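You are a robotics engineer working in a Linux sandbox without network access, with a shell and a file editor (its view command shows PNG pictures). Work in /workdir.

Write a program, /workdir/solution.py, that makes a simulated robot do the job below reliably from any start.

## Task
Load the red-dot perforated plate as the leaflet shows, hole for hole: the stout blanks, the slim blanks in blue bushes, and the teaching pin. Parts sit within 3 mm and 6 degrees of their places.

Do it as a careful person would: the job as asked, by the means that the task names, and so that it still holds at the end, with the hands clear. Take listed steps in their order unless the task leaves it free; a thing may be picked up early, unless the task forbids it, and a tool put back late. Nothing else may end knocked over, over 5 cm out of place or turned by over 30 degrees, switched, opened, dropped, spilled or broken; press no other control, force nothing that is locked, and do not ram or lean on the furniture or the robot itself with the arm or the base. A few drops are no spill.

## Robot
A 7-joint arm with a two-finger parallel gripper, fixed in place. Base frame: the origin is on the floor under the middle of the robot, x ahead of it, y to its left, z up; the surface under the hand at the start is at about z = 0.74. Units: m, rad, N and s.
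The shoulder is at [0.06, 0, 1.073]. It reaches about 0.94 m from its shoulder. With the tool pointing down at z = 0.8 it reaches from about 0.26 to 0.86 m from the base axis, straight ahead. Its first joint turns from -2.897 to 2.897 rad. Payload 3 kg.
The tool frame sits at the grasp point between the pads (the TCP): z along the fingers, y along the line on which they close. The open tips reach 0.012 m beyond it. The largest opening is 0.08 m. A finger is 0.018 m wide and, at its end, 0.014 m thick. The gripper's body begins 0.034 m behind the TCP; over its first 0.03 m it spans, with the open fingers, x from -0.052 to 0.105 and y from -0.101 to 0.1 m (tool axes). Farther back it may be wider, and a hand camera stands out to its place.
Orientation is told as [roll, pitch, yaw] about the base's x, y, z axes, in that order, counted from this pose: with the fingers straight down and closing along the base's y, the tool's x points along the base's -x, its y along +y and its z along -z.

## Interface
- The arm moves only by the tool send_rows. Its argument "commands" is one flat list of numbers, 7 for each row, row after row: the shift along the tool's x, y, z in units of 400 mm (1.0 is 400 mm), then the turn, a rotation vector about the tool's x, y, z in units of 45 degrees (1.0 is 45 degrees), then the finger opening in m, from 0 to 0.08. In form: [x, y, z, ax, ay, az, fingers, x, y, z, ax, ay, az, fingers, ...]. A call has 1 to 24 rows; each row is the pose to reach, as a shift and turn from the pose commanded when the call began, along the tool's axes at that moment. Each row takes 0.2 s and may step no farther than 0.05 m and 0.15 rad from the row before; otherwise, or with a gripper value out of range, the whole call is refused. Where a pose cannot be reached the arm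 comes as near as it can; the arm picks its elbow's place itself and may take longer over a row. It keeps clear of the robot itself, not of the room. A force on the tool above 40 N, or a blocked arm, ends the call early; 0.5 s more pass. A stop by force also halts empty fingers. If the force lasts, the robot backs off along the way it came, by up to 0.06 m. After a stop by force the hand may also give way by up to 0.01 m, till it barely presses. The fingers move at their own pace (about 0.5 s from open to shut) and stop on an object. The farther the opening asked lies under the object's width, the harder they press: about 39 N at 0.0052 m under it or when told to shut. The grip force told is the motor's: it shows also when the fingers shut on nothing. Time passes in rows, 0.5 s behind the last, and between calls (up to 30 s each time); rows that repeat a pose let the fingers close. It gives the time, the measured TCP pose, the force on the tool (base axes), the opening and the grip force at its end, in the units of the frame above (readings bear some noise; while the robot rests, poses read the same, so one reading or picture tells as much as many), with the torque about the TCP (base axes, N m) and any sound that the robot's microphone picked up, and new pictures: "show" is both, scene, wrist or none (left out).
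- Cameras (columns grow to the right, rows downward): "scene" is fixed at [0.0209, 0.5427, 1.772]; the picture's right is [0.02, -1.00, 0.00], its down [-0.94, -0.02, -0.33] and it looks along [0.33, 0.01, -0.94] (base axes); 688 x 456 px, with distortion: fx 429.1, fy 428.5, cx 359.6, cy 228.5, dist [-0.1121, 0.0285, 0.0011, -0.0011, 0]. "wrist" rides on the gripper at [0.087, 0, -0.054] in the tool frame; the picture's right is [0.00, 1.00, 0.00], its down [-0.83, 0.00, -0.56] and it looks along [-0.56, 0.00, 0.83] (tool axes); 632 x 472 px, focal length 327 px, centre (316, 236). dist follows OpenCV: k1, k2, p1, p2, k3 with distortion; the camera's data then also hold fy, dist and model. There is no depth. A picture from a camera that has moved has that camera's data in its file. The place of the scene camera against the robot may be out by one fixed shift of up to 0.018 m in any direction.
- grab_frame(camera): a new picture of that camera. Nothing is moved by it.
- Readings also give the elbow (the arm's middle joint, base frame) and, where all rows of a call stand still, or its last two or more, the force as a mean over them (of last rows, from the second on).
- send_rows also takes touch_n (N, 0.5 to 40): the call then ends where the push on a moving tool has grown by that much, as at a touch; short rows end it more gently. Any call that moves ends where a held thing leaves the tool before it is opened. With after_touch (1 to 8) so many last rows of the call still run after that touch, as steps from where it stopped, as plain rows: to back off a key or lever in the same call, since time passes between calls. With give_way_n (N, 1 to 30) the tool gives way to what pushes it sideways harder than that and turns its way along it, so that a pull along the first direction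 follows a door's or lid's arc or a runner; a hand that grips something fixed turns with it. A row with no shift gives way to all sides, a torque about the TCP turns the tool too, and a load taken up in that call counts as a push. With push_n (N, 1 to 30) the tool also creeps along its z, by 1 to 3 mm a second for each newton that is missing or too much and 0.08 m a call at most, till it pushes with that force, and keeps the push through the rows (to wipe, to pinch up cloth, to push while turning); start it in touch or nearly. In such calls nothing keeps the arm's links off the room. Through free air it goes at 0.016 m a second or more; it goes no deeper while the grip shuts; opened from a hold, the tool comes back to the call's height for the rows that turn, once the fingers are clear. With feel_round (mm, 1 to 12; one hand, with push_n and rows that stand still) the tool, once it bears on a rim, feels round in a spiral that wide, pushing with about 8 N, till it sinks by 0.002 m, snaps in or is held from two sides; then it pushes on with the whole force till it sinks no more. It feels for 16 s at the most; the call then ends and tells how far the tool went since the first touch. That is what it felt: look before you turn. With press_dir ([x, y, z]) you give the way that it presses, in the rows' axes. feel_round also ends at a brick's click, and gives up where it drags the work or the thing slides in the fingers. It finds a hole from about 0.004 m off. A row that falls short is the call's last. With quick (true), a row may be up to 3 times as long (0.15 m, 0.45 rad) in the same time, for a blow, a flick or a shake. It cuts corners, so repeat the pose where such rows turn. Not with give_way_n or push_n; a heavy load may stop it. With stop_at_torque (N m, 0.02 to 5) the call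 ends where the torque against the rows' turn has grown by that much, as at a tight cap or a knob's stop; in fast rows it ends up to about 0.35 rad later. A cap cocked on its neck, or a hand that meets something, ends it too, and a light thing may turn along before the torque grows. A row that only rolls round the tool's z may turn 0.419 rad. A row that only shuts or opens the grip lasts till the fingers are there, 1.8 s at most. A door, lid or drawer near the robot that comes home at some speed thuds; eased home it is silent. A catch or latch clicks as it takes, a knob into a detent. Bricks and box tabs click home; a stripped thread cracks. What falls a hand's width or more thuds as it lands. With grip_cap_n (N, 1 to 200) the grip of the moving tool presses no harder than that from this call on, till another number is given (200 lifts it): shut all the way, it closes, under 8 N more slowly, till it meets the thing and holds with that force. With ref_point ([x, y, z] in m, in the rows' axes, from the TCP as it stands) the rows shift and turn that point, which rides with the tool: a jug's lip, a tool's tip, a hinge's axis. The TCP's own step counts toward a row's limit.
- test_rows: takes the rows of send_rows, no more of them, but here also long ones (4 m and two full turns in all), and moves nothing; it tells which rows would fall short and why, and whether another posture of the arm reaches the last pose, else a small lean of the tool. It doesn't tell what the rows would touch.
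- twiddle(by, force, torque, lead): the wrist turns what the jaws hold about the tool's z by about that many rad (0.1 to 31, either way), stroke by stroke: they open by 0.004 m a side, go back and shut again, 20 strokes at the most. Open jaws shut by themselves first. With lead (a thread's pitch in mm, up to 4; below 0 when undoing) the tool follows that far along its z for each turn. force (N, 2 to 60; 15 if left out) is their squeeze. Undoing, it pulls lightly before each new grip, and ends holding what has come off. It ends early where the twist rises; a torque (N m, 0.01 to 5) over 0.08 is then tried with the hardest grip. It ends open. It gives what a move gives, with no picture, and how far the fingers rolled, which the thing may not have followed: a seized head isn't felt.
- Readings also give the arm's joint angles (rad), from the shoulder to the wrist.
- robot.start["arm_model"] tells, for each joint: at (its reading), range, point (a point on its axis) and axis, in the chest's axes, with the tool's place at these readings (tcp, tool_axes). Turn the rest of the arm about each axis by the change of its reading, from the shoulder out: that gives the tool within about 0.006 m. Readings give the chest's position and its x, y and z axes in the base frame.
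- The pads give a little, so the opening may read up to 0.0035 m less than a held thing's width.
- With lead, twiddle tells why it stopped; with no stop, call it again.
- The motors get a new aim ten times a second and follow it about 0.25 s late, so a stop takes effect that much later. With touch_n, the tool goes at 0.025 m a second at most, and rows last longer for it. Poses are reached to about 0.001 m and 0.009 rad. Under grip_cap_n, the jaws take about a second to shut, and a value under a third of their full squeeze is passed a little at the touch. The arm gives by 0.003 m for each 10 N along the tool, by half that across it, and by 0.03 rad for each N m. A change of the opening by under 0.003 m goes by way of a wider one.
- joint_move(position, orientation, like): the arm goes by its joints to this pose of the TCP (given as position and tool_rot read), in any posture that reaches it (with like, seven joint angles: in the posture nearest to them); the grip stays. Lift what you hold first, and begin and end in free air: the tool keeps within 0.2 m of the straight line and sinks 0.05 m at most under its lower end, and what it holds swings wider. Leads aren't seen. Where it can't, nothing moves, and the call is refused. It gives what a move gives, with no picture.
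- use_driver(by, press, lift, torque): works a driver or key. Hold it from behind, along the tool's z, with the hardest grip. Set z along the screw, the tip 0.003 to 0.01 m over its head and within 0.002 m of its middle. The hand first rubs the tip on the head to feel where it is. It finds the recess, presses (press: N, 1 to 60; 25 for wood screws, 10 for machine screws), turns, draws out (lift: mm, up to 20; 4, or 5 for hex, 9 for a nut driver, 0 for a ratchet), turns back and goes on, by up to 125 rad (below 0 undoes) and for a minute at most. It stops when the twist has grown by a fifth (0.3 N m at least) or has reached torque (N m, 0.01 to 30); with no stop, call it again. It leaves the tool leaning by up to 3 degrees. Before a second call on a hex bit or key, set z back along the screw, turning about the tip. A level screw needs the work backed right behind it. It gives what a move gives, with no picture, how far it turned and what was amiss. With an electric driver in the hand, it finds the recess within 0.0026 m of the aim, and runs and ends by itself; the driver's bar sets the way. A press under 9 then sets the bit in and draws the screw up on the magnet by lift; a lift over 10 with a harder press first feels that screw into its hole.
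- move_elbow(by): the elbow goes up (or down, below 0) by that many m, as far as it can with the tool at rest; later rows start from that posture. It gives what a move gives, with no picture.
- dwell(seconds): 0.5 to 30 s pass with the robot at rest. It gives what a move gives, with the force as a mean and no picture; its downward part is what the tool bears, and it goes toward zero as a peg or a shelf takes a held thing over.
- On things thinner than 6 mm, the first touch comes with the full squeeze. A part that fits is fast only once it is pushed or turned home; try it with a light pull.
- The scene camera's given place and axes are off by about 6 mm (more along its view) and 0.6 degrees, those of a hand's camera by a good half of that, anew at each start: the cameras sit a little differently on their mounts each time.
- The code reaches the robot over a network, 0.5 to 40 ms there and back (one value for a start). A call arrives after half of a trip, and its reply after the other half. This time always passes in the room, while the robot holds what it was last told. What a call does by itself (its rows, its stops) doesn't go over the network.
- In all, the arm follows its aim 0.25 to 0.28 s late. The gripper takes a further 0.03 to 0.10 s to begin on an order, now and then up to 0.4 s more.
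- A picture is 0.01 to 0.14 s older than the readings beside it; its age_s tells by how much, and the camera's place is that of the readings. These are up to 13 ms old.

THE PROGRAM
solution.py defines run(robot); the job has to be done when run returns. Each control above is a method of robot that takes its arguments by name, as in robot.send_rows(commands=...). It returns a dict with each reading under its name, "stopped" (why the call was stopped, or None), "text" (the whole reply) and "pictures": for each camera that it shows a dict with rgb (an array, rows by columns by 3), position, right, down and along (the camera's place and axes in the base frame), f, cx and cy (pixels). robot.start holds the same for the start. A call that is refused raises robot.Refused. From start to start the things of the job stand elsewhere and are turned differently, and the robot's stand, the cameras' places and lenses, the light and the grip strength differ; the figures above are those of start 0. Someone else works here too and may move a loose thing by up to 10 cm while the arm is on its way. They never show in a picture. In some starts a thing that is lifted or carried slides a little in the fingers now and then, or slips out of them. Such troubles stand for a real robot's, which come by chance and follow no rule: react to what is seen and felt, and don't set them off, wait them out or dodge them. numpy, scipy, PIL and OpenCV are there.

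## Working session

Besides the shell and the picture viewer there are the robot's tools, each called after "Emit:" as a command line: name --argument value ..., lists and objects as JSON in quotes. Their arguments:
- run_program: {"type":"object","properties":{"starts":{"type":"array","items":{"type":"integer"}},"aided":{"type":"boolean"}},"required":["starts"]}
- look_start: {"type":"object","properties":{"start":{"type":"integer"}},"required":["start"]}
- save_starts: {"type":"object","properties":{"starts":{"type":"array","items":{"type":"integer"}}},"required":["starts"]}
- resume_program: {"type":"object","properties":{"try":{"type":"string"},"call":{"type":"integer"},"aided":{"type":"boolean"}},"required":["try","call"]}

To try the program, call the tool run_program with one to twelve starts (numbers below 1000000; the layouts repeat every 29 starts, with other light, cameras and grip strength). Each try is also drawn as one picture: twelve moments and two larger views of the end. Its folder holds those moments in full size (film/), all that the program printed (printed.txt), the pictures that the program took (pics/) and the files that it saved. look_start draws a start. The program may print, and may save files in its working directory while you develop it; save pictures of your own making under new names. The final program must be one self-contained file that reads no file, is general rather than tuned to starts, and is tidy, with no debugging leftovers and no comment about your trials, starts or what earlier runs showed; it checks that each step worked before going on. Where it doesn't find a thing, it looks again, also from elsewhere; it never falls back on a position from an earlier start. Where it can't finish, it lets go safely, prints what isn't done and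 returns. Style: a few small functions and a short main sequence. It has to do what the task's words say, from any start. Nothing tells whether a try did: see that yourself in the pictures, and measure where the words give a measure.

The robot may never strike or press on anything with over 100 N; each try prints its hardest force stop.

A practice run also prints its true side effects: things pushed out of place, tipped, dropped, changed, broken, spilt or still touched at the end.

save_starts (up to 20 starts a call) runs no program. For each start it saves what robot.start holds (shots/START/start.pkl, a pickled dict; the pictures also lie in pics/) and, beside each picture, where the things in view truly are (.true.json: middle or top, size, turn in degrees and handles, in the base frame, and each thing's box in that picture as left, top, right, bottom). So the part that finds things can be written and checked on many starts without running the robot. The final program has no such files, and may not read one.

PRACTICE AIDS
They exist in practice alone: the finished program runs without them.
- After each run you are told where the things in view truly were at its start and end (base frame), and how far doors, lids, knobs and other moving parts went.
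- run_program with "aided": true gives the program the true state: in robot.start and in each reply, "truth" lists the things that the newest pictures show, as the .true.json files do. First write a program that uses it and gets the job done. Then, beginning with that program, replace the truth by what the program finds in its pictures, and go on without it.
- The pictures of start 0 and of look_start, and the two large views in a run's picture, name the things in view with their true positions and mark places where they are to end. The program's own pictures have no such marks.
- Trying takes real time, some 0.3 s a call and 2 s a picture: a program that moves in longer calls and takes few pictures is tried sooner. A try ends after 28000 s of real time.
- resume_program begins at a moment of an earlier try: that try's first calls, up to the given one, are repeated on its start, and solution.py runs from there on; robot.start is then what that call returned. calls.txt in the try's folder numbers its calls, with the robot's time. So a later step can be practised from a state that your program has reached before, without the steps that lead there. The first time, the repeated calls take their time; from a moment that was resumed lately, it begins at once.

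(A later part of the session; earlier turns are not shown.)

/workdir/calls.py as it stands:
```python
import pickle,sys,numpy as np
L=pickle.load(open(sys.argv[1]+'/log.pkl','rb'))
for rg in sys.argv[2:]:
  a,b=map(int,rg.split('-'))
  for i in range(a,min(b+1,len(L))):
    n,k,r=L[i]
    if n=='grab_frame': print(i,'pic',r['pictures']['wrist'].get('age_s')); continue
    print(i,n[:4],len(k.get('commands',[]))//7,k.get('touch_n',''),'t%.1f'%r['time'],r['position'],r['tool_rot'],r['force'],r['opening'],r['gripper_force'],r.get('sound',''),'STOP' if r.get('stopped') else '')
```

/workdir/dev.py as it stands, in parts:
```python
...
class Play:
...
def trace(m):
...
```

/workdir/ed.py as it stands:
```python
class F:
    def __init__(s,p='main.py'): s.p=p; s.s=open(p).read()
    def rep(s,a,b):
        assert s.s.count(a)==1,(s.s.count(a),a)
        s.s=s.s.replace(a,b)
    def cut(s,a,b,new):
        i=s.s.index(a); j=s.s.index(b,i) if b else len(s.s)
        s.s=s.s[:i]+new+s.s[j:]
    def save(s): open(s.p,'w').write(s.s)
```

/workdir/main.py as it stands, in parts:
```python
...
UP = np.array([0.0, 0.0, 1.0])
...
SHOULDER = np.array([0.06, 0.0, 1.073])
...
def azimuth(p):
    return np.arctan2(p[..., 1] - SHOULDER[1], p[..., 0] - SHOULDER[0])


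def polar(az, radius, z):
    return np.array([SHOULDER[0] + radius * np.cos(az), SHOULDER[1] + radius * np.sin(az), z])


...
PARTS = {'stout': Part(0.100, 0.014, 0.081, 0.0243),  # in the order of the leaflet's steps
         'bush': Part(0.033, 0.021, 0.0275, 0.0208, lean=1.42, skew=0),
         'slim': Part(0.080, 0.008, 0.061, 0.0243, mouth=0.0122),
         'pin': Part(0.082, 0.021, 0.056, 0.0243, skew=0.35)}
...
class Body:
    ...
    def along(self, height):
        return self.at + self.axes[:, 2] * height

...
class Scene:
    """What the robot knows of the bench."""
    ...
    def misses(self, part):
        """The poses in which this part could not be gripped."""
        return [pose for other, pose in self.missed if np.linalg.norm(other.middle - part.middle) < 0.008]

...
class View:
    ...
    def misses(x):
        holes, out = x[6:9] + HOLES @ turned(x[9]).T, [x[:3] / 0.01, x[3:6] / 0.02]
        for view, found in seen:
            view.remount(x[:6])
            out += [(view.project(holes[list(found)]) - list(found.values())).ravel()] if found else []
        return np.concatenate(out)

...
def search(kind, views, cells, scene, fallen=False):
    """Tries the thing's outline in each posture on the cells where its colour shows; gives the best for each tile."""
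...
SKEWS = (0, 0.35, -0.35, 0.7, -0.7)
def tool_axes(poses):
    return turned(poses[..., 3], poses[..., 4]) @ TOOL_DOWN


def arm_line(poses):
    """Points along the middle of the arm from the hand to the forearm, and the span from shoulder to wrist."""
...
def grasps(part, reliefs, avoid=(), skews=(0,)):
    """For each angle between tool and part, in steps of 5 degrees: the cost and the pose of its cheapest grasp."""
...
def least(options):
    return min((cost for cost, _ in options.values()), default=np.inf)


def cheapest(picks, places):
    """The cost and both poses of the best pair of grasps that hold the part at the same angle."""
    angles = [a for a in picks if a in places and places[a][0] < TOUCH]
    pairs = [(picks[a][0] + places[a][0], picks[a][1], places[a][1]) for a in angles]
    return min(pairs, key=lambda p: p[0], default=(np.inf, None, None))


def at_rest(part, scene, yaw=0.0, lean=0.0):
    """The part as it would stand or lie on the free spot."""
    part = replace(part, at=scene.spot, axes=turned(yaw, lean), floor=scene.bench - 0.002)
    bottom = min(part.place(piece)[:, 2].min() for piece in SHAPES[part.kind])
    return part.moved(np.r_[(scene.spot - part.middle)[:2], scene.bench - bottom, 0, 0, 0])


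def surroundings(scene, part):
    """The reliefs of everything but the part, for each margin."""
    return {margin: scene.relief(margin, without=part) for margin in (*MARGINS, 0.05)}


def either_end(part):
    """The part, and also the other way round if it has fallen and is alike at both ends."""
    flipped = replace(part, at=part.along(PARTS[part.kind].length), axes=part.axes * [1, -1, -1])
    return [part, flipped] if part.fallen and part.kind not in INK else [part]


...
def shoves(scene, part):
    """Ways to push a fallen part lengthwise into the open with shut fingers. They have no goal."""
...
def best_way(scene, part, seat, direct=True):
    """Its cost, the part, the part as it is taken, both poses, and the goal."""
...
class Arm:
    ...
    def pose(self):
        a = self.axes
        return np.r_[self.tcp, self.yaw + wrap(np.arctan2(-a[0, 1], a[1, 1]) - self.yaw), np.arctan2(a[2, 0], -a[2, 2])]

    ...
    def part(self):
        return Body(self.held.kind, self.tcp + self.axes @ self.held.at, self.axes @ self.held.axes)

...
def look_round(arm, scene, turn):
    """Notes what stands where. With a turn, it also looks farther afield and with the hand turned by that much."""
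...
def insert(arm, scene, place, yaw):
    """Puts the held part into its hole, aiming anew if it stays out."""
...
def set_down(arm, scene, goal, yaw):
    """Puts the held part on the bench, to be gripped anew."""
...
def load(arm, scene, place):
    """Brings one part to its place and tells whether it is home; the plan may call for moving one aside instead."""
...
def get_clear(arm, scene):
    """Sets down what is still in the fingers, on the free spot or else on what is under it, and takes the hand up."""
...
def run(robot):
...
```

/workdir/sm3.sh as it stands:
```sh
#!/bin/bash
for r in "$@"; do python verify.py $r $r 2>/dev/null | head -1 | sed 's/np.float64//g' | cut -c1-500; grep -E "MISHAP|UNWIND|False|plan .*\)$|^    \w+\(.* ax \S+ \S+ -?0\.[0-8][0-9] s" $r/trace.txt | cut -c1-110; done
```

Emit:
run_program --starts '[87,88,91,92,93,94,95,97]' --aided true

```text
start 87: the program ran to its end; ended at 626 s after 337 calls; force stops 0; side effects: none; picture: runs/034_start87/film.png
truly, at the start (base frame, m): stout carbide blank middle [0.191, 0.79, 0.796], turned 138.0 degrees; stout carbide blank middle [0.224, 0.761, 0.796], turned 138.0 degrees; stout carbide blank middle [0.256, 0.732, 0.796], turned 138.0 degrees; teaching pin middle [0.145, 0.708, 0.781], turned -62.0 degrees; reducing bush middle [0.491, 0.428, 0.756], turned -65.0 degrees; slim carbide blank middle [0.596, 0.52, 0.786], turned 124.0 degrees; reducing bush middle [0.55, 0.623, 0.756], turned 116.0 degrees; slim carbide blank middle [0.62, 0.484, 0.786], turned 124.0 degrees; reducing bush middle [0.805, 0.376, 0.756], turned -135.0 degrees; slim carbide blank middle [0.645, 0.447, 0.786], turned 124.0 degrees; reducing bush middle [0.7, 0.348, 0.756],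 turned -46.0 degrees; slim carbide blank middle [0.67, 0.411, 0.786], turned 124.0 degrees; red-dot perforated plate middle [0.403, 0.594, 0.767], turned -45.0 degrees
truly, at the end (base frame, m): stout carbide blank middle [0.412, 0.669, 0.805], turned 142.0 degrees; stout carbide blank middle [0.445, 0.636, 0.805], turned 119.0 degrees; stout carbide blank middle [0.477, 0.603, 0.805], turned 118.0 degrees; teaching pin middle [0.393, 0.521, 0.796], turned -99.0 degrees; reducing bush middle [0.378, 0.602, 0.775], turned -136.0 degrees; slim carbide blank middle [0.346, 0.636, 0.795], turned 105.0 degrees; reducing bush middle [0.346, 0.636, 0.775], turned 128.0 degrees; slim carbide blank middle [0.378, 0.602, 0.795], turned 99.0 degrees; reducing bush middle [0.443, 0.538, 0.775], turned -68.0 degrees; slim carbide blank middle [0.411, 0.571, 0.795], turned 88.0 degrees; reducing bush middle [0.41, 0.571, 0.775], turned -34.0 degrees; slim carbide blank middle [0.443, 0.538, 0.795], turned 139.0 degrees; narrow blank holder middle [0.207, 0.776, 0.755], turned -42.0 degrees
The plate is loaded.

start 88: the program ran to its end; ended at 693 s after 362 calls; force stops 0; side effects: none; picture: runs/034_start88/film.png
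truly, at the start (base frame, m): stout carbide blank middle [0.376, 0.726, 0.796], turned 152.0 degrees; stout carbide blank middle [0.414, 0.705, 0.796], turned 152.0 degrees; stout carbide blank middle [0.453, 0.684, 0.796], turned 152.0 degrees; teaching pin middle [0.252, 0.695, 0.781], turned -92.0 degrees; reducing bush middle [0.819, 0.39, 0.756], turned -126.0 degrees; slim carbide blank middle [0.655, 0.36, 0.786], turned 141.0 degrees; reducing bush middle [0.846, 0.225, 0.756], turned -14.0 degrees; slim carbide blank middle [0.689, 0.332, 0.786], turned 141.0 degrees; reducing bush middle [0.749, 0.14, 0.756], turned 176.0 degrees; slim carbide blank middle [0.723, 0.304, 0.786], turned 141.0 degrees; reducing bush middle [0.696, 0.421, 0.756], turned -124.0 degrees; slim carbide blank middle [0.757, 0.276, 0.786], turned 141.0 degrees
truly, at the end (base frame, m): stout carbide blank middle [0.553, 0.597, 0.805], turned 141.0 degrees; stout carbide blank middle [0.585, 0.565, 0.805], turned 142.0 degrees; stout carbide blank middle [0.618, 0.532, 0.805], turned 124.0 degrees; teaching pin middle [0.535, 0.449, 0.796], turned -129.0 degrees; reducing bush middle [0.584, 0.465, 0.775], turned 8.0 degrees; slim carbide blank middle [0.487, 0.564, 0.795], turned 122.0 degrees; reducing bush middle [0.519, 0.53, 0.775], turned -30.0 degrees; slim carbide blank middle [0.519, 0.53, 0.795], turned 102.0 degrees; reducing bush middle [0.552, 0.498, 0.775], turned -156.0 degrees; slim carbide blank middle [0.552, 0.498, 0.795], turned 133.0 degrees; reducing bush middle [0.487, 0.564, 0.775], turned -94.0 degrees; slim carbide blank middle [0.584, 0.465, 0.795], turned 154.0 degrees; narrow blank holder middle [0.395, 0.715, 0.755], turned -28.0 degrees
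Looking again: the fingers did not close on the bush.
The plate is loaded.

start 91: the program ran to its end; ended at 618 s after 365 calls; force stops 0; side effects: none; picture: runs/034_start91/film.png
truly, at the start (base frame, m): stout carbide blank middle [0.622, 0.242, 0.796], turned 120.0 degrees; stout carbide blank middle [0.644, 0.204, 0.796], turned 120.0 degrees; stout carbide blank middle [0.665, 0.165, 0.796], turned 120.0 degrees; teaching pin middle [0.791, 0.118, 0.781], turned 115.0 degrees; reducing bush middle [0.654, -0.261, 0.756], turned -149.0 degrees; slim carbide blank middle [0.571, -0.261, 0.786], turned 79.0 degrees; reducing bush middle [0.768, -0.211, 0.756], turned 145.0 degrees; slim carbide blank middle [0.562, -0.304, 0.786], turned 79.0 degrees; reducing bush middle [0.725, -0.252, 0.756], turned -92.0 degrees; slim carbide blank middle [0.554, -0.347, 0.786], turned 79.0 degrees; reducing bush middle [0.736, -0.305, 0.756], turned -37.0 degrees; slim carbide blank middle [0.545, -0.391, 0.786], turned 79.0 degrees; narrow blank holder middle [0.633, 0.223, 0.755], turned -60.0 degrees
truly, at the end (base frame, m): stout carbide blank middle [0.714, -0.019, 0.805], turned 100.0 degrees; stout carbide blank middle [0.714, -0.065, 0.805], turned 90.0 degrees; stout carbide blank middle [0.714, -0.111, 0.805], turned 66.0 degrees; teaching pin middle [0.596, -0.111, 0.796], turned 94.0 degrees; reducing bush middle [0.644, -0.043, 0.775], turned -145.0 degrees; slim carbide blank middle [0.645, 0.005, 0.795], turned 72.0 degrees; reducing bush middle [0.644, 0.005, 0.775], turned 158.0 degrees; slim carbide blank middle [0.644, -0.043, 0.795], turned 49.0 degrees; reducing bush middle [0.644, -0.088, 0.775], turned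 -72.0 degrees; slim carbide blank middle [0.644, -0.088, 0.795], turned 83.0 degrees; reducing bush middle [0.643, -0.134, 0.775], turned -30.0 degrees; slim carbide blank middle [0.642, -0.134, 0.795], turned 116.0 degrees; narrow blank holder middle [0.633, 0.223, 0.755], turned -60.0 degrees; box of nitrile gloves middle [0.955, 0.375, 0.773], turned -86.0 degrees
The plate is loaded.

start 92: the program ran to its end; ended at 937 s after 484 calls; force stops 0; side effects: none; picture: runs/034_start92/film.png
truly, at the start (base frame, m): stout carbide blank middle [0.694, 0.232, 0.796], turned 84.0 degrees; stout carbide blank middle [0.69, 0.188, 0.796], turned 84.0 degrees; stout carbide blank middle [0.685, 0.144, 0.796], turned 84.0 degrees; teaching pin middle [0.762, 0.012, 0.781], turned -130.0 degrees; reducing bush middle [0.844, -0.401, 0.756], turned 112.0 degrees; slim carbide blank middle [0.684, -0.263, 0.786], turned 96.0 degrees; reducing bush middle [0.514, -0.33, 0.756], turned 26.0 degrees; slim carbide blank middle [0.688, -0.306, 0.786], turned 96.0 degrees; reducing bush middle [0.66, -0.203, 0.756], turned 137.0 degrees; slim carbide blank middle [0.693, -0.35, 0.786], turned 96.0 degrees; reducing bush middle [0.77, -0.393, 0.756], turned 173.0 degrees; slim carbide blank middle [0.697, -0.394, 0.786], turned 96.0 degrees; wide blank holder middle [0.664, -0.331, 0.755], turned -84.0 degrees
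truly, at the end (base frame, m): stout carbide blank middle [0.713, -0.018, 0.805], turned 75.0 degrees; stout carbide blank middle [0.713, -0.065, 0.805], turned 74.0 degrees; stout carbide blank middle [0.714, -0.11, 0.805], turned 56.0 degrees; teaching pin middle [0.762, 0.012, 0.781], turned -130.0 degrees; reducing bush middle [0.834, -0.466, 0.756], turned 112.0 degrees; slim carbide blank middle [0.684, -0.263, 0.786], turned 96.0 degrees; reducing bush middle [0.643, -0.042, 0.775], turned -6.0 degrees; slim carbide blank middle [0.688, -0.306, 0.786], turned 96.0 degrees; reducing bush middle [0.644, 0.005, 0.775], turned 70.0 degrees; slim carbide blank middle [0.693, -0.35, 0.786], turned 96.0 degrees; reducing bush middle [0.643, -0.088, 0.775], turned 170.0 degrees; slim carbide blank middle [0.697, -0.394, 0.786], turned 96.0 degrees
Looking again: the fingers did not close on the bush.
Looking again: no bush is in sight and within reach.
Looking again: no bush is in sight and within reach.
Looking again: no bush is in sight and within reach.
Looking again: no bush is in sight and within reach.
Looking again: no bush is in sight and within reach.
Looking again: no bush is in sight and within reach.
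Looking again: no bush is in sight and within reach.
Not done: no bush is home in row 3, column 7 from the red dot.
Not done: no slim is home in row 3, column 1 from the red dot.
Not done: no slim is home in row 3, column 3 from the red dot.
Not done: no slim is home in row 3, column 5 from the red dot.
Not done: no slim is home in row 3, column 7 from the red dot.
Not done: no pin is home in row 1, column 6 from the red dot.

start 93: the program ran to its end; ended at 594 s after 352 calls; force stops 0; side effects: none; picture: runs/034_start93/film.png
truly, at the start (base frame, m): stout carbide blank middle [0.738, 0.46, 0.796], turned 82.0 degrees; stout carbide blank middle [0.732, 0.417, 0.796], turned 82.0 degrees; stout carbide blank middle [0.726, 0.373, 0.796], turned 82.0 degrees; teaching pin middle [0.455, 0.23, 0.781], turned -125.0 degrees; reducing bush middle [0.761, -0.318, 0.756], turned -45.0 degrees; slim carbide blank middle [0.756, -0.068, 0.786], turned 88.0 degrees; reducing bush middle [0.583, -0.17, 0.756], turned 111.0 degrees; slim carbide blank middle [0.755, -0.112, 0.786], turned 88.0 degrees; reducing bush middle [0.523, 0.218, 0.756], turned -146.0 degrees; slim carbide blank middle [0.753, -0.155, 0.786], turned 88.0 degrees; reducing bush middle [0.632, -0.059, 0.756], turned -161.0 degrees; slim carbide blank middle [0.751, -0.199, 0.786], turned 88.0 degrees; red-dot perforated plate middle [0.655, 0.135, 0.767], turned -90.0 degrees; wide blank holder middle [0.727, -0.132, 0.755], turned -92.0 degrees
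truly, at the end (base frame, m): stout carbide blank middle [0.714, 0.182, 0.805], turned 92.0 degrees; stout carbide blank middle [0.713, 0.136, 0.805], turned 62.0 degrees; stout carbide blank middle [0.714, 0.09, 0.805], turned 60.0 degrees; teaching pin middle [0.596, 0.089, 0.796], turned -146.0 degrees; reducing bush middle [0.645, 0.066, 0.775], turned -22.0 degrees; slim carbide blank middle [0.644, 0.205, 0.795], turned 79.0 degrees; reducing bush middle [0.643, 0.112, 0.775], turned 117.0 degrees; slim carbide blank middle [0.644, 0.158, 0.795], turned 60.0 degrees; reducing bush middle [0.644, 0.205, 0.775], turned -171.0 degrees; slim carbide blank middle [0.643, 0.112, 0.795], turned 83.0 degrees; reducing bush middle [0.644, 0.158, 0.775], turned 138.0 degrees; slim carbide blank middle [0.645, 0.066, 0.795], turned 110.0 degrees; narrow blank holder middle [0.735, 0.438, 0.755], turned -98.0 degrees
The plate is loaded.

start 94: the program ran to its end; ended at 790 s after 443 calls; force stops 0; side effects: none; picture: runs/034_start94/film.png
truly, at the start (base frame, m): stout carbide blank middle [0.732, 0.365, 0.796], turned 61.0 degrees; stout carbide blank middle [0.711, 0.326, 0.796], turned 61.0 degrees; stout carbide blank middle [0.69, 0.288, 0.796], turned 61.0 degrees; teaching pin middle [0.675, 0.351, 0.781], turned 160.0 degrees; reducing bush middle [0.834, -0.222, 0.756], turned 160.0 degrees; slim carbide blank middle [0.717, -0.142, 0.786], turned 68.0 degrees; reducing bush middle [0.51, 0.104, 0.756], turned 68.0 degrees; slim carbide blank middle [0.7, -0.183, 0.786], turned 68.0 degrees; reducing bush middle [0.538, -0.233, 0.756], turned 152.0 degrees; slim carbide blank middle [0.684, -0.224, 0.786], turned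 68.0 degrees; reducing bush middle [0.776, -0.101, 0.756], turned -70.0 degrees; slim carbide blank middle [0.667, -0.264, 0.786], turned 68.0 degrees; narrow blank holder middle [0.722, 0.346, 0.755], turned -119.0 degrees; red-dot perforated plate middle [0.655, 0.085, 0.767], turned -90.0 degrees
truly, at the end (base frame, m): stout carbide blank middle [0.714, 0.084, 0.805], turned 34.0 degrees; stout carbide blank middle [0.714, 0.13, 0.805], turned 8.0 degrees; stout carbide blank middle [0.714, 0.039, 0.805], turned 40.0 degrees; teaching pin middle [0.597, 0.039, 0.796], turned 129.0 degrees; reducing bush middle [0.643, 0.015, 0.775], turned -158.0 degrees; slim carbide blank middle [0.643, 0.154, 0.795], turned 67.0 degrees; reducing bush middle [0.643, 0.154, 0.775], turned 33.0 degrees; slim carbide blank middle [0.643, 0.108, 0.795], turned 54.0 degrees; reducing bush middle [0.644, 0.062, 0.775], turned 174.0 degrees; slim carbide blank middle [0.644, 0.063, 0.795], turned 77.0 degrees; reducing bush middle [0.643, 0.108, 0.775], turned -96.0 degrees; slim carbide blank middle [0.643, 0.015, 0.795], turned 87.0 degrees; narrow blank holder middle [0.721, 0.346, 0.755], turned -119.0 degrees
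Looking again: the stout is not in the fingers.
Looking again: the stout is not in the fingers.
The plate is loaded.

start 95: the program ran to its end; ended at 797 s after 423 calls; force stops 0; side effects: none; picture: runs/034_start95/film.png
truly, at the start (base frame, m): stout carbide blank middle [0.646, 0.26, 0.796], turned 66.0 degrees; stout carbide blank middle [0.628, 0.219, 0.796], turned 66.0 degrees; stout carbide blank middle [0.61, 0.179, 0.796], turned 66.0 degrees; teaching pin middle [0.781, 0.16, 0.781], turned 112.0 degrees; reducing bush middle [0.497, -0.19, 0.756], turned 178.0 degrees; slim carbide blank middle [0.723, -0.227, 0.786], turned 106.0 degrees; reducing bush middle [0.792, -0.039, 0.756], turned -51.0 degrees; slim carbide blank middle [0.735, -0.269, 0.786], turned 106.0 degrees; reducing bush middle [0.732, -0.457, 0.756], turned -177.0 degrees; slim carbide blank middle [0.748, -0.311, 0.786], turned 106.0 degrees; reducing bush middle [0.519, -0.141, 0.756], turned -21.0 degrees; slim carbide blank middle [0.76, -0.354, 0.786], turned 106.0 degrees; narrow blank holder middle [0.637, 0.239, 0.755], turned -114.0 degrees; red-dot perforated plate middle [0.655, -0.015, 0.767], turned -90.0 degrees
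truly, at the end (base frame, m): stout carbide blank middle [0.713, -0.015, 0.805], turned 53.0 degrees; stout carbide blank middle [0.713, 0.031, 0.805], turned 109.0 degrees; stout carbide blank middle [0.713, -0.061, 0.805], turned 43.0 degrees; teaching pin middle [0.597, -0.061, 0.796], turned 94.0 degrees; reducing bush middle [0.643, 0.008, 0.775], turned 140.0 degrees; slim carbide blank middle [0.643, 0.053, 0.795], turned 143.0 degrees; reducing bush middle [0.644, -0.084, 0.775], turned 46.0 degrees; slim carbide blank middle [0.643, 0.009, 0.795], turned 117.0 degrees; reducing bush middle [0.643, -0.038, 0.775], turned -71.0 degrees; slim carbide blank middle [0.643, -0.038, 0.795], turned 150.0 degrees; reducing bush middle [0.643, 0.054, 0.775], turned -45.0 degrees; slim carbide blank middle [0.644, -0.084, 0.795], turned 153.0 degrees; narrow blank holder middle [0.637, 0.239, 0.755], turned -114.0 degrees
Looking again: the stout is not in the fingers.
Looking again: the hand met something on its way to the bush.
The plate is loaded.

start 97: the program ran to its end; ended at 604 s after 345 calls; force stops 0; side effects: none; picture: runs/034_start97/film.png
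truly, at the start (base frame, m): stout carbide blank middle [0.666, 0.347, 0.796], turned 94.0 degrees; stout carbide blank middle [0.669, 0.303, 0.796], turned 94.0 degrees; stout carbide blank middle [0.672, 0.259, 0.796], turned 94.0 degrees; teaching pin middle [0.551, 0.249, 0.781], turned -103.0 degrees; reducing bush middle [0.75, -0.148, 0.756], turned 36.0 degrees; slim carbide blank middle [0.563, -0.172, 0.786], turned 112.0 degrees; reducing bush middle [0.463, -0.006, 0.756], turned 157.0 degrees; slim carbide blank middle [0.58, -0.212, 0.786], turned 112.0 degrees; reducing bush middle [0.79, 0.093, 0.756], turned -45.0 degrees; slim carbide blank middle [0.597, -0.253, 0.786], turned 112.0 degrees; reducing bush middle [0.868, -0.26, 0.756], turned 137.0 degrees; slim carbide blank middle [0.613, -0.294, 0.786], turned 112.0 degrees; wide blank holder middle [0.563, -0.243, 0.755], turned -68.0 degrees
truly, at the end (base frame, m): stout carbide blank middle [0.714, 0.081, 0.805], turned 72.0 degrees; stout carbide blank middle [0.715, 0.035, 0.805], turned 72.0 degrees; stout carbide blank middle [0.714, -0.011, 0.805], turned 65.0 degrees; teaching pin middle [0.598, -0.012, 0.796], turned -137.0 degrees; reducing bush middle [0.644, 0.012, 0.775], turned 37.0 degrees; slim carbide blank middle [0.643, 0.103, 0.795], turned 141.0 degrees; reducing bush middle [0.644, 0.057, 0.775], turned 94.0 degrees; reducing bush middle [0.643, 0.103, 0.775], turned -17.0 degrees; reducing bush middle [0.644, -0.033, 0.775], turned -163.0 degrees; narrow blank holder middle [0.668, 0.325, 0.755], turned -86.0 degrees
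The plate is loaded.
```

```bash
cd /workdir; ./sm3.sh runs/034_start{87,88,91,93,94,95,97}; grep -E "MISHAP|plan|    bush" runs/034_start92/trace.txt | cut -c1-220 | tail -22; cat t25.py | head -40
```

```text
runs/034_start87 OK max off 1.7 max tilt 0
runs/034_start88 OK max off 1.3 max tilt 0
[129] MISHAP the fingers did not close on the bush
runs/034_start91 OK max off 2.1 max tilt 0
runs/034_start93 OK max off 1.5 max tilt 0
runs/034_start94 OK max off 1.4 max tilt 0
[77] MISHAP the stout is not in the fingers
    stout(0.5821 -0.0038 0.7582 ax 1.00 0.01 0.01 s0.56)
[143] MISHAP the stout is not in the fingers
runs/034_start95 OK max off 1.3 max tilt 0
[34 0.1s] is_home slim False [0.25 0.22 0.28 0.21]
[69] MISHAP the stout is not in the fingers
[160] MISHAP the hand met something on its way to the bush
runs/034_start97 OK max off 1.3 max tilt 0
[34 2.0s] plan stout(0.6853 0.1440 0.7453 ax 0.00 0.00 1.00 s0.73) [0.0] pick [0.6853 0.1441 0.8313 0.8764 0.0003] place [ 0.7132 -0.111   0.8411  0.3817  0.    ] seat
[53 2.6s] plan stout(0.6895 0.1879 0.7456 ax 0.00 0.00 1.00 s0.70) [0.0] pick [0.6895 0.1879 0.8316 0.94   0.    ] place [ 0.7132 -0.0648  0.8411  0.7511  0.    ] seat
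[72 2.6s] plan stout(0.6937 0.2317 0.7456 ax -0.00 0.00 1.00 s0.66) [0.0] pick [0.6937 0.2317 0.8316 0.9005 0.    ] place [ 0.7131 -0.0187  0.8411  0.7213  0.    ] seat
[96 2.3s] plan bush(0.6598 -0.2030 0.7401 ax -0.00 -0.00 1.00 s0.84) [0.1] pick [ 0.6598 -0.203   0.7726  1.3237 -0.0001] place [0.643  0.0043 0.7939 0.1574 0.    ] seat
[117 1.9s] plan bush(0.5142 -0.3306 0.7400 ax -0.00 0.00 1.00 s0.85) [0.5] pick [ 0.5142 -0.3306  0.7725  0.0209 -0.    ] place [ 0.643  -0.042   0.7939 -0.5219  0.    ] seat
[139 2.0s] plan bush(0.7695 -0.3931 0.7400 ax -0.00 0.00 1.00 s0.89) [2.1] pick [ 0.7683 -0.3925  0.7724  2.644   0.2619] place [ 0.642  -0.0872  0.7958  2.6004  0.2618] seat
[167 1.6s] plan bush(0.8439 -0.4009 0.7402 ax -0.00 0.00 1.00 s0.89) [3.5] pick [ 0.8415 -0.3994  0.7718  2.5773  0.6109] place [ 0.6433 -0.1367  0.7969 -1.4756  0.6109] seat
[180] MISHAP the fingers did not close on the bush
    bush(0.8333 -0.4662 0.7405 ax -0.00 0.00 1.00 s0.92)
[212] MISHAP no bush is in sight and within reach
    bush(0.8336 -0.4664 0.7402 ax -0.00 0.00 1.00 s0.91)
[242] MISHAP no bush is in sight and within reach
    bush(0.8330 -0.4665 0.7404 ax -0.00 0.00 1.00 s0.91)
[290] MISHAP no bush is in sight and within reach
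    bush(0.8337 -0.4662 0.7405 ax -0.00 0.00 1.00 s0.91)
[338] MISHAP no bush is in sight and within reach
    bush(0.8336 -0.4662 0.7396 ax -0.00 0.00 1.00 s0.91)
[386] MISHAP no bush is in sight and within reach
    bush(0.8336 -0.4665 0.7402 ax -0.00 0.00 1.00 s0.91)
[434] MISHAP no bush is in sight and within reach
    bush(0.8333 -0.4661 0.7402 ax -0.00 0.00 1.00 s0.90)
[482] MISHAP no bush is in sight and within reach
import sys,time,numpy as np,main as m,fallen,t23,pickle
for seed in t23.HARD[int(sys.argv[1])::2]:
    s,part,place=fallen.sample(seed); t=time.time(); c,_,way,a,b,goal=(list(m.best_way(s,part,s.seat(*place)))+[None]*4)[:6]
    if a is None: print(seed,part.kind,'none'); continue
    sk=np.degrees(np.arcsin(abs(part.axes[:,2]@m.turned(a[3])[:,1])))
    print(seed,part.kind,'%.0f'%c,'shove %.0f'%(1000*np.linalg.norm(a-b)) if goal is None else 'skew %.0f crowd %.0f'%(sk,m.crowding(a[None],m.opening_for(part,a[3]),m.surroundings(s,part))[0]),'%.0fs'%(time.time()-t),flush=True)
```

```bash
cd /workdir; cat > moved.py <<'E'
import pickle,sys,numpy as np,glob,re
for d in sys.argv[1:]:
    try: T=open(d+'/trace.txt').read().split('\n')
    except: continue
    last=None; wait=None; known=[]
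    for i,l in enumerate(T):
        g=re.search(r'plan (bush|pin)\((\S+) (\S+) (\S+) ax',l)
        if g: last=(g[1],np.array([float(g[2]),float(g[3])]))
        if 'MISHAP' in l and re.search('no longer|did not close|met something (on|above)',l) and last and last[0] in l: wait=(last,l)
        if 'find_things' in l:
            new=[]
            for x in T[i+1:i+18]:
                if not x.startswith('    '): break
                g=re.match(r'    (bush|pin)\((\S+) (\S+) (\S+) ax \S+ \S+ (\S+)',x)
                if g: new.append((g[1],np.array([float(g[2]),float(g[3])]),g[5]))
            if wait:
                (k,p),why=wait; c=[n for n in new if n[0]==k and all(np.linalg.norm(n[1]-o[1])>0.006 for o in known)]
                r=lambda p:round(float(np.hypot(p[0]-0.06,p[1])),3)
                print(d[5:],k,p,'r',r(p),[(n[1].tolist(),r(n[1]),'d',round(float(np.linalg.norm(n[1]-p)),3),n[2]) for n in c],why[-32:])
                wait=None
            known=new
E
python moved.py runs/0[123]*_start*; python - <<'E'
import json,glob,numpy as np,pickle
R={}
for p in glob.glob('/workdir/sets/*.pkl')[:0]: pass
for p in glob.glob('/workdir/shots/*/pics/*scene*.true.json'):
    s=int(p.split('/')[3])%29; T=json.load(open(p)); T=T if isinstance(T,list) else T.get('things',T)
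    R[s]=sorted([round(float(np.hypot(t['centre'][0]-0.06,t['centre'][1])),3) for t in T if t['name'] in('reducing bush','teaching pin')])[::-1]
print({k:[x for x in R[k] if x>0.8] for k in sorted(R)})
E
```

```text
013_start1 bush [0.7499 0.1396] r 0.704 [([0.8368, 0.1752], 0.796, 'd', 0.094, '0.17')] ingers did not close on the bush
013_start8 bush [ 0.4967 -0.1893] r 0.476 [([0.4844, -0.1081], 0.438, 'd', 0.082, '1.00')] a bush is no longer where it was
015_start11 bush [0.838  0.3612] r 0.858 [([0.7855, 0.3715], 0.815, 'd', 0.054, '1.00')] a bush is no longer where it was
015_start2 bush [0.6313 0.3568] r 0.674 [] something on its way to the bush
015_start2 bush [0.6316 0.3569] r 0.674 [] something on its way to the bush
015_start2 bush [0.6316 0.3569] r 0.674 [] something on its way to the bush
015_start2 bush [0.6315 0.3566] r 0.674 [] something on its way to the bush
018_start15 bush [0.7859 0.0386] r 0.727 [] a bush is no longer where it was
018_start19 bush [ 0.5656 -0.3354] r 0.607 [([0.5024, -0.2932], 0.531, 'd', 0.076, '1.00')] a bush is no longer where it was
024_start22 bush [ 0.1307 -0.7328] r 0.736 [([0.0605, -0.7924], 0.792, 'd', 0.092, '1.00')] e bush is no longer where it was
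025_start0 bush [0.5375 0.4507] r 0.657 [] something on its way to the bush
025_start11 pin [0.4689 0.6381] r 0.758 []  something on its way to the pin
025_start11 pin [0.4689 0.6382] r 0.758 []  something on its way to the pin
032_start7 bush [ 0.8334 -0.2223] r 0.805 [([0.8346, -0.3103], 0.834, 'd', 0.088, '0.16')] e bush is no longer where it was
033_start79 bush [0.6151 0.392 ] r 0.68 [([0.5952, 0.3006], 0.614, 'd', 0.094, '0.15')] ingers did not close on the bush
034_start88 bush [0.8185 0.3907] r 0.853 [([0.8902, 0.3287], 0.893, 'd', 0.095, '1.00')] ingers did not close on the bush
034_start92 bush [ 0.8439 -0.4009] r 0.88 [([0.8333, -0.4662], 0.903, 'd', 0.066, '1.00')] ingers did not close on the bush
034_start95 bush [ 0.7923 -0.0389] r 0.733 [([0.8033, -0.0102], 0.743, 'd', 0.031, '1.00')] something on its way to the bush
{0: [0.835], 1: [0.853, 0.818], 2: [], 3: [0.844], 4: [], 5: [0.881, 0.812], 6: [], 7: [0.805], 8: [0.813], 9: [0.869], 10: [0.849], 11: [0.9, 0.858], 12: [0.811], 13: [], 14: [0.874], 15: [], 16: [], 17: [], 18: [0.876], 19: [], 20: [], 21: [], 22: [], 23: [], 24: [], 25: [0.81], 26: [], 27: [0.807], 28: [0.806]}
```

```bash
cd /workdir; python - <<'E'
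from ed import F
f=F()
f.rep('''    reach_down: float = 0.0  # how much nearer to its foot than usual a part is gripped
''','''    reach_down: float = 0.0  # how much nearer to its foot than usual a part is gripped
    overhang: float = 0.0  # and how much nearer to the ends of the fingers, if they lean
''')
f.rep('''    pose[..., :3] = part.along(part.grip) - 0.005 * tool_axes(pose)[..., 2]
''','''    pose[..., :3] = part.along(part.grip) - (0.005 + part.overhang * (1 - UP)) * tool_axes(pose)[..., 2]
''')
f.cut('def ways(scene','def shoves(','''def holds(part):
    """The part with each way to hold it, the usual ones first."""
    downs = np.array([0, 0.15, 0.3] if part.fallen else [0]) * PARTS[part.kind].length
    far = np.linalg.norm(part.along(part.grip) - SHOULDER) > 0.94
    ways = [replace(end, reach_down=down) for down in downs for end in either_end(part)]
    return ways + [replace(way, overhang=0.013) for way in ways if far]


def ways(scene, part, seat, direct):
    """Ways to bring the part toward the seat: cost, the part as it is taken, both poses, and the goal."""
    reliefs, usual, best = surroundings(scene, part), PARTS[part.kind], np.inf
    homes = grasps(replace(seat, floor=seat.floor - 0.001), reliefs)
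    rests = [(0, 0, 0)] + [(yaw, lean, usual.lean) for yaw in np.arange(12) * np.pi / 6 for lean in (usual.lean, 1.85)
                           if lean == usual.lean or part.kind == 'bush']
    for way in holds(part):
        picks, toll = grasps(way, reliefs, scene.misses(part), SKEWS), 2 + 2 * (way.reach_down > 0) + 400 * way.overhang
        if direct and not (way.reach_down or way.overhang):
            cost, pick, place = cheapest(picks, homes)
            best = min(best, cost)
            yield cost, way, pick, place, seat
        for yaw, lean, settled in rests:
            if least(picks) + toll + 3 < best:
                goal = at_rest(way, scene, yaw, lean)
                cost, pick, place = cheapest(picks, grasps(goal, reliefs))
                cost += toll + cheapest(grasps(at_rest(part, scene, yaw, settled), reliefs), homes)[0]
                best = min(best, cost)
                yield cost, way, pick, place, goal


''')
f.rep("    ways = [replace(end, reach_down=down) for down in downs for end in either_end(part)]\n    return ways + [replace(way, overhang=0.013) for way in ways if far]","    near = [replace(end, reach_down=down) for down in downs for end in either_end(part)]\n    return near + [replace(way, overhang=0.013) for way in near if far]")
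f.save()
E
cat > t30.py <<'E'
import numpy as np,main as m,dev,pickle,sys
S=[]; p0=m.plan
class Got(BaseException): pass
def plan(scene,seat):
    if len(scene.filled)==6 and any(p.kind=='bush' and p.at[1]<-0.45 for p in scene.loose):
        scene.first_views=[]; pickle.dump((scene,seat),open('tmp/far.pkl','wb')); raise Got
    return p0(scene,seat)
m.plan=plan
try: m.run(dev.Play('runs/034_start92/log.pkl'))
except Got: print('got')
E
python t30.py; cat > t31.py <<'E'
import numpy as np,main as m,pickle
np.set_printoptions(precision=4,suppress=True)
scene,seat=pickle.load(open('tmp/far.pkl','rb')); b=[p for p in scene.loose if p.kind=='bush'][0]; az=m.azimuth(b.at)
for r in (0.88,0.89,0.895,0.9,0.903,0.905,0.907):
    b.at=m.polar(az,r,b.at[2]); c,*w=m.best_way(scene,b,seat)
    print(r,round(c,1),w[1].overhang,w[2],w[3],w[2] is not None and m.arm_line(w[2][None])[1], w[4] is seat)
E
python t31.py
```

```text
Looking again: the fingers did not close on the bush.
got
0.88 3.5 0.0 [ 0.8113 -0.4526  0.7721  2.5075  0.6109] [ 0.643  -0.1368  0.7973 -1.476   0.6109] [0.7103] True
0.89 6.0 0.0 [ 0.8198 -0.4573  0.7719  2.4075  0.6982] [ 0.6434 -0.1371  0.7973 -1.376   0.6981] [0.7156] True
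0.895 12.1 0.013 [ 0.8187 -0.4535  0.7719  2.3075  0.6982] [ 0.478  -0.2907  0.7718  0.0287  0.6981] [0.7143] False
0.9 15.8 0.013 [ 0.8222 -0.4552  0.7716  2.3075  0.7854] [ 0.4792 -0.2906  0.7715  0.0287  0.7854] [0.7147] False
0.903 16.1 0.013 [ 0.8222 -0.458   0.7712  2.5075  0.8727] [ 0.4803 -0.2906  0.7712  0.0287  0.8727] [0.7142] False
0.905 22.3 0.013 [ 0.8251 -0.4563  0.7709  2.3075  0.96  ] [ 0.4812 -0.2906  0.7709  0.0287  0.9599] [0.7158] False
0.907 inf 0.0 None None False True
```

```bash
cd /workdir; python -m py_compile main.py; python calls.py runs/034_start92 178-184; cat solution.py
```

```text
178 send 10 5 t326.9 [0.8419, -0.3996, 0.7762] [0.0, 0.607, 2.583] [0.0, -0.2, -0.4] 0.0289 0.2  
179 send 3  t328.1 [0.8419, -0.3987, 0.7718] [-0.002, 0.609, 2.583] [-0.5, -0.6, 0.1] 0.0289 0.1  
180 send 5  t329.8 [0.8419, -0.3987, 0.7719] [-0.002, 0.609, 2.583] [-0.5, -1.0, 0.4] 0.0 17.5  
181 send 5  t331.3 [0.8419, -0.3987, 0.7719] [0.0, 0.609, 2.583] [-0.4, -0.1, -0.2] 0.008 0.0  
182 send 7  t333.2 [0.8415, -0.3992, 0.8219] [0.0, 0.611, 2.581] [0.0, -0.3, -0.3] 0.008 0.1  
183 send 10  t335.7 [0.8394, -0.4013, 1.0483] [0.0, 0.611, 2.581] [-0.3, 1.0, 0.4] 0.008 0.0  
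184 send 23  t340.8 [0.6972, -0.2187, 0.9894] [-0.002, 0.522, 0.323] [0.1, -0.2, 0.5] 0.0801 0.0  
import sys; sys.path.insert(0,'/workdir')
import importlib,main,dev
def run(robot):
    importlib.reload(main); importlib.reload(dev); dev.run(main,robot)
```

Emit:
resume_program --try "034_start92" --call 183 --aided true

```text
start 92: the program ran to its end; ended at 698 s after 199 calls; force stops 0; side effects: none; picture: runs/035_start92/film.png
truly, at the start (base frame, m): stout carbide blank middle [0.694, 0.232, 0.796], turned 84.0 degrees; stout carbide blank middle [0.69, 0.188, 0.796], turned 84.0 degrees; stout carbide blank middle [0.685, 0.144, 0.796], turned 84.0 degrees; teaching pin middle [0.762, 0.012, 0.781], turned -130.0 degrees; reducing bush middle [0.844, -0.401, 0.756], turned 112.0 degrees; slim carbide blank middle [0.684, -0.263, 0.786], turned 96.0 degrees; reducing bush middle [0.514, -0.33, 0.756], turned 26.0 degrees; slim carbide blank middle [0.688, -0.306, 0.786], turned 96.0 degrees; reducing bush middle [0.66, -0.203, 0.756], turned 137.0 degrees; slim carbide blank middle [0.693, -0.35, 0.786], turned 96.0 degrees; reducing bush middle [0.77, -0.393, 0.756], turned 173.0 degrees; slim carbide blank middle [0.697, -0.394, 0.786], turned 96.0 degrees; wide blank holder middle [0.664, -0.331, 0.755], turned -84.0 degrees
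truly, at the end (base frame, m): stout carbide blank middle [0.713, -0.018, 0.805], turned 75.0 degrees; stout carbide blank middle [0.713, -0.065, 0.805], turned 74.0 degrees; stout carbide blank middle [0.714, -0.11, 0.805], turned 56.0 degrees; teaching pin middle [0.596, -0.11, 0.796], turned -120.0 degrees; reducing bush middle [0.643, -0.134, 0.775], turned -117.0 degrees; slim carbide blank middle [0.644, 0.004, 0.795], turned 74.0 degrees; reducing bush middle [0.644, -0.041, 0.775], turned -12.0 degrees; slim carbide blank middle [0.644, -0.041, 0.795], turned 49.0 degrees; reducing bush middle [0.644, 0.004, 0.775], turned 67.0 degrees; slim carbide blank middle [0.644, -0.087, 0.795], turned 156.0 degrees; reducing bush middle [0.644, -0.087, 0.775], turned 168.0 degrees; slim carbide blank middle [0.642, -0.134, 0.795], turned 121.0 degrees; narrow blank holder middle [0.692, 0.21, 0.755], turned -96.0 degrees; box of nitrile gloves middle [0.955, 0.375, 0.773], turned -86.0 degrees
The plate is loaded.
```

```bash
cd /workdir; grep -vE "see_plate|is_home|^    (sl|pin|wide|narr)" runs/035_start92/trace.txt | cut -c1-230 | head -16; python calls.py runs/035_start92 35-56 | cut -c1-130
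```

```text
[31 3.5s] calibrate plate(0.6546 -0.0649 0.7797 ax 0.00 -0.00 1.00 s0.00) -90.0 mount [-0.0009 -0.0022  0.0058 -0.0013  0.0022  0.0011]
[31 2.4s] find_panel panel(0.8531 -0.0594 0.7612 ax -0.86 -0.01 0.51 s0.89)
[35 0.0s] read_plan st36 st38 st40 bu14 bu16 bu18 bu20 sl14 sl16 sl18 sl20 pi5
[35 36.4s] find_things seats 12 empty 6 spot [ 0.4666 -0.2909  0.7404]
    bush(0.8406 -0.4031 0.7407 ax -0.00 -0.00 1.00 s0.89)
[35 1.6s] plan bush(0.8406 -0.4031 0.7407 ax -0.00 -0.00 1.00 s0.89) [3.2] pick [ 0.8385 -0.4017  0.7725  2.5733  0.5236] place [ 0.6432 -0.1364  0.7971 -1.4758  0.5236] seat
[45 0.3s] pick held [-13.81   0.    29.23] 30.0 open 0.02 grip 22.2
[49 0.4s] see_held [-13.2    0.14  28.9 ] 29.9 slid 0.7 best [0.79 0.79]
[52 0.0s] lower_in True foot-seat [0.45 0.31 6.58] force [-0.4, 0.5, -0.2]
[55 1.6s] plan slim(0.6839 -0.2629 0.7457 ax 0.00 0.00 1.00 s0.69) [0.0] pick [ 0.6839 -0.2629  0.8117  0.7512  0.0001] place [0.6431 0.0045 0.8214 0.3578 0.    ] seat
[67 0.3s] pick held [ 0.19  0.   66.09] -0.1 open 0.0077 grip 22.3
[70 0.4s] see_held [ 0.26  0.2  65.93] -0.1 slid 0.3 best [0.91 0.91]
[75 0.0s] lower_in True foot-seat [ 0.97 -0.44  0.2 ] force [-0.5, 1.0, -0.4]
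[78 1.3s] plan slim(0.6883 -0.3067 0.7459 ax 0.00 -0.00 1.00 s0.72) [0.0] pick [ 0.6883 -0.3067  0.8119  0.6958 -0.    ] place [ 0.6425 -0.0418  0.8214 -0.1217  0.    ] seat
[93 0.3s] pick held [ 0.35 -0.   65.93] -0.0 open 0.0077 grip 21.6
[96 0.3s] see_held [ 0.23  0.13 65.9 ] 0.0 slid 0.2 best [0.83 0.74]
35 pic 0.026
36 send 23  t426.6 [0.8021, -0.3001, 1.0219] [-0.002, 0.367, 1.705] [0.2, 0.0, 0.1] 0.0287 0.0  
37 send 10  t429.1 [0.8372, -0.4013, 1.0206] [0.002, 0.523, 2.573] [0.2, 0.2, -0.1] 0.0287 0.2  
38 send 9  t431.5 [0.8396, -0.4018, 0.8827] [0.0, 0.523, 2.573] [0.4, -0.9, -0.3] 0.0287 0.1  
39 pic 0.047
40 send 6 8 t435.3 [0.839, -0.4023, 0.8124] [0.002, 0.523, 2.573] [1.1, -0.3, 0.1] 0.0287 0.0  
41 pic 0.043
42 send 10 5 t437.9 [0.8383, -0.4023, 0.7774] [0.002, 0.523, 2.573] [0.4, 0.4, 0.2] 0.0287 0.1  
43 send 3  t439.0 [0.839, -0.4022, 0.773] [0.0, 0.523, 2.573] [-0.2, 0.6, -0.5] 0.0287 0.0  
44 send 5  t441.1 [0.8391, -0.4021, 0.773] [0.0, 0.523, 2.573] [1.1, -0.4, 0.1] 0.02 21.7  
45 send 7  t443.0 [0.8396, -0.4016, 0.8072] [0.0, 0.523, 2.573] [0.8, 0.6, 0.4] 0.02 22.2  
46 send 23  t448.2 [0.7284, -0.2716, 0.8916] [0.004, 0.527, 0.719] [-0.1, -0.7, 0.1] 0.02 21.6  
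47 send 22  t453.1 [0.6441, -0.1378, 0.8888] [0.005, 0.517, -1.473] [0.9, -0.2, 0.0] 0.02 22.1  
48 send 5  t454.6 [0.6424, -0.1359, 0.8454] [0.004, 0.517, -1.473] [0.2, -0.9, -1.0] 0.02 22.7  
49 pic 0.051
50 send 8 6 t457.3 [0.643, -0.1359, 0.8161] [0.005, 0.517, -1.473] [-0.1, -0.7, 0.0] 0.02 21.7  
51 send 3  t458.4 [0.6429, -0.1361, 0.815] [0.005, 0.517, -1.473] [0.5, 0.4, 0.4] 0.02 22.2  
52 send 9 8 t460.7 [0.6436, -0.1362, 0.7971] [0.005, 0.517, -1.473] [-0.4, 0.5, -0.2] 0.0197 22.2  
53 send 5  t462.4 [0.6436, -0.1362, 0.7971] [0.005, 0.517, -1.473] [0.0, 0.5, -0.6] 0.0279 0.0  
54 send 7  t464.3 [0.6424, -0.1349, 0.8478] [0.005, 0.517, -1.473] [0.3, 0.5, -0.3] 0.0279 0.1  
55 pic 0.041
56 send 23  t471.2 [0.6772, -0.2401, 0.9214] [0.007, 0.099, 0.323] [-0.1, 0.3, 0.1] 0.0159 0.0  
```

```bash
cd /workdir; cat > solution.py <<'E'
import sys; sys.path.insert(0,'/workdir')
import numpy as np, main as m, dev
from dataclasses import replace
def job(robot):
    arm, scene = m.Arm(robot), m.Scene()
    m.look_round(arm, scene, 0); spot=scene.spot; done=[]
    for r,daz in ((0.897,-0.38),(0.901,-0.5),(0.903,0.42)):
        scene.spot=m.polar(m.azimuth(scene.plate.at)+daz,r,scene.bench); opts=[]
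        for p in scene.loose:
            if p.kind=='bush' and not p.fallen and p not in done:
                Rl=m.surroundings(scene,p); w=replace(p,overhang=0.013); g=m.at_rest(w,scene)
                opts.append((*m.cheapest(m.grasps(w,Rl),m.grasps(g,Rl)),p,w,g))
        c,pk,pl,p,w,g=min(opts,key=lambda o:o[0]); dev.say('put',r,c,pk,pl)
        if pk is None: continue
        try:
            m.pick(arm,scene,w,pk); scene.loose.remove(p); m.set_down(arm,scene,g,pl[3]); scene.loose.append(g); done.append(g)
        except m.Mishap: scene.spot=spot; m.get_clear(arm,scene)
    m.get_clear(arm,scene)
    m.Arm=lambda r:arm; m.Scene=lambda:scene
    m.read0=scene.plan; scene.plan=[p for p in scene.plan if p[0]=='bush']
    m.find_parts0=m.find_parts
    f0=m.find_parts
    def fp(kind,views,cells,sc):
        pl=sc.plan; sc.plan=m.read0
        try: return f0(kind,views,cells,sc)
        finally: sc.plan=pl
    m.find_parts=fp
    p0=m.plan
    def plan(sc,seat):
        pl=sc.plan; sc.plan=pl+[p for p in m.read0 if p not in pl]
        try: return p0(sc,seat)
        finally: sc.plan=pl
    m.plan=plan
    REAL[0](robot)
REAL=[None]
def run(robot):
    import importlib; importlib.reload(m); importlib.reload(dev)
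    REAL[0]=m.run; m.run=job; dev.run(m,robot)
E
cp solution.py fartest.py; python -m py_compile solution.py
```

```text
(no output)
```

Emit:
run_program --starts '[6,8]' --aided true

```text
start 6: the program ran to its end; ended at 342 s after 180 calls; force stops 0; side effects: none; picture: runs/036_start6/film.png
truly, at the start (base frame, m): stout carbide blank middle [0.739, 0.46, 0.796], turned 82.0 degrees; stout carbide blank middle [0.732, 0.416, 0.796], turned 82.0 degrees; stout carbide blank middle [0.726, 0.373, 0.796], turned 82.0 degrees; teaching pin middle [0.455, 0.23, 0.781], turned -125.0 degrees; reducing bush middle [0.761, -0.318, 0.756], turned -45.0 degrees; slim carbide blank middle [0.756, -0.068, 0.786], turned 88.0 degrees; reducing bush middle [0.583, -0.17, 0.756], turned 111.0 degrees; slim carbide blank middle [0.755, -0.112, 0.786], turned 88.0 degrees; reducing bush middle [0.523, 0.217, 0.756], turned -146.0 degrees; slim carbide blank middle [0.753, -0.156, 0.786], turned 88.0 degrees; reducing bush middle [0.632, -0.059, 0.756], turned -161.0 degrees; slim carbide blank middle [0.751, -0.2, 0.786], turned 88.0 degrees; red-dot perforated plate middle [0.655, 0.135, 0.767], turned -90.0 degrees; wide blank holder middle [0.727, -0.133, 0.755], turned -92.0 degrees
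truly, at the end (base frame, m): stout carbide blank middle [0.739, 0.46, 0.796], turned 82.0 degrees; stout carbide blank middle [0.732, 0.416, 0.796], turned 82.0 degrees; stout carbide blank middle [0.726, 0.373, 0.796], turned 82.0 degrees; teaching pin middle [0.455, 0.23, 0.781], turned -125.0 degrees; reducing bush middle [0.644, 0.065, 0.775], turned -10.0 degrees; slim carbide blank middle [0.756, -0.068, 0.786], turned 88.0 degrees; reducing bush middle [0.643, 0.111, 0.775], turned 139.0 degrees; slim carbide blank middle [0.755, -0.112, 0.786], turned 88.0 degrees; reducing bush middle [0.643, 0.203, 0.775], turned -134.0 degrees; slim carbide blank middle [0.753, -0.156, 0.786], turned 88.0 degrees; reducing bush middle [0.643, 0.156, 0.775], turned -163.0 degrees; slim carbide blank middle [0.751, -0.2, 0.786], turned 88.0 degrees; narrow blank holder middle [0.735, 0.438, 0.755], turned -98.0 degrees
The plate is loaded.

start 8: the program ran to its end; ended at 1577 s after 754 calls; force stops 0; side effects: none; picture: runs/036_start8/film.png
truly, at the start (base frame, m): stout carbide blank middle [0.646, 0.26, 0.796], turned 66.0 degrees; stout carbide blank middle [0.628, 0.22, 0.796], turned 66.0 degrees; stout carbide blank middle [0.61, 0.179, 0.796], turned 66.0 degrees; teaching pin middle [0.781, 0.16, 0.781], turned 112.0 degrees; reducing bush middle [0.497, -0.19, 0.756], turned 178.0 degrees; slim carbide blank middle [0.723, -0.227, 0.786], turned 106.0 degrees; reducing bush middle [0.792, -0.039, 0.756], turned -51.0 degrees; slim carbide blank middle [0.735, -0.269, 0.786], turned 106.0 degrees; reducing bush middle [0.732, -0.457, 0.756], turned -177.0 degrees; slim carbide blank middle [0.748, -0.311, 0.786], turned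 106.0 degrees; reducing bush middle [0.519, -0.14, 0.756], turned -21.0 degrees; slim carbide blank middle [0.76, -0.353, 0.786], turned 106.0 degrees; narrow blank holder middle [0.637, 0.24, 0.755], turned -114.0 degrees; red-dot perforated plate middle [0.655, -0.015, 0.767], turned -90.0 degrees
truly, at the end (base frame, m): stout carbide blank middle [0.646, 0.259, 0.796], turned 64.0 degrees; stout carbide blank middle [0.628, 0.218, 0.796], turned 66.0 degrees; stout carbide blank middle [0.61, 0.178, 0.796], turned 66.0 degrees; teaching pin middle [0.781, 0.16, 0.781], turned 112.0 degrees; reducing bush middle [0.644, -0.084, 0.775], turned -134.0 degrees; slim carbide blank middle [0.744, -0.223, 0.786], turned 89.0 degrees; reducing bush middle [0.871, 0.409, 0.749], turned -164.0 degrees; slim carbide blank middle [0.749, -0.265, 0.786], turned 99.0 degrees; reducing bush middle [0.644, 0.054, 0.775], turned -137.0 degrees; slim carbide blank middle [0.756, -0.309, 0.786], turned 96.0 degrees; reducing bush middle [0.643, 0.008, 0.775], turned 66.0 degrees; slim carbide blank middle [0.764, -0.352, 0.786], turned 101.0 degrees; narrow blank holder middle [0.636, 0.238, 0.755], turned -114.0 degrees
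Looking again: the hand met something on its way to the bush.
Looking again: the hand met something on its way to the bush.
Looking again: the bush is not in the fingers.
Looking again: no bush is in sight and within reach.
Looking again: no bush is in sight and within reach.
Looking again: no bush is in sight and within reach.
Looking again: no bush is in sight and within reach.
Looking again: no bush is in sight and within reach.
Looking again: no bush is in sight and within reach.
Looking again: no bush is in sight and within reach.
Looking again: no bush is in sight and within reach.
Not done: no bush is home in row 3, column 5 from the red dot.
```

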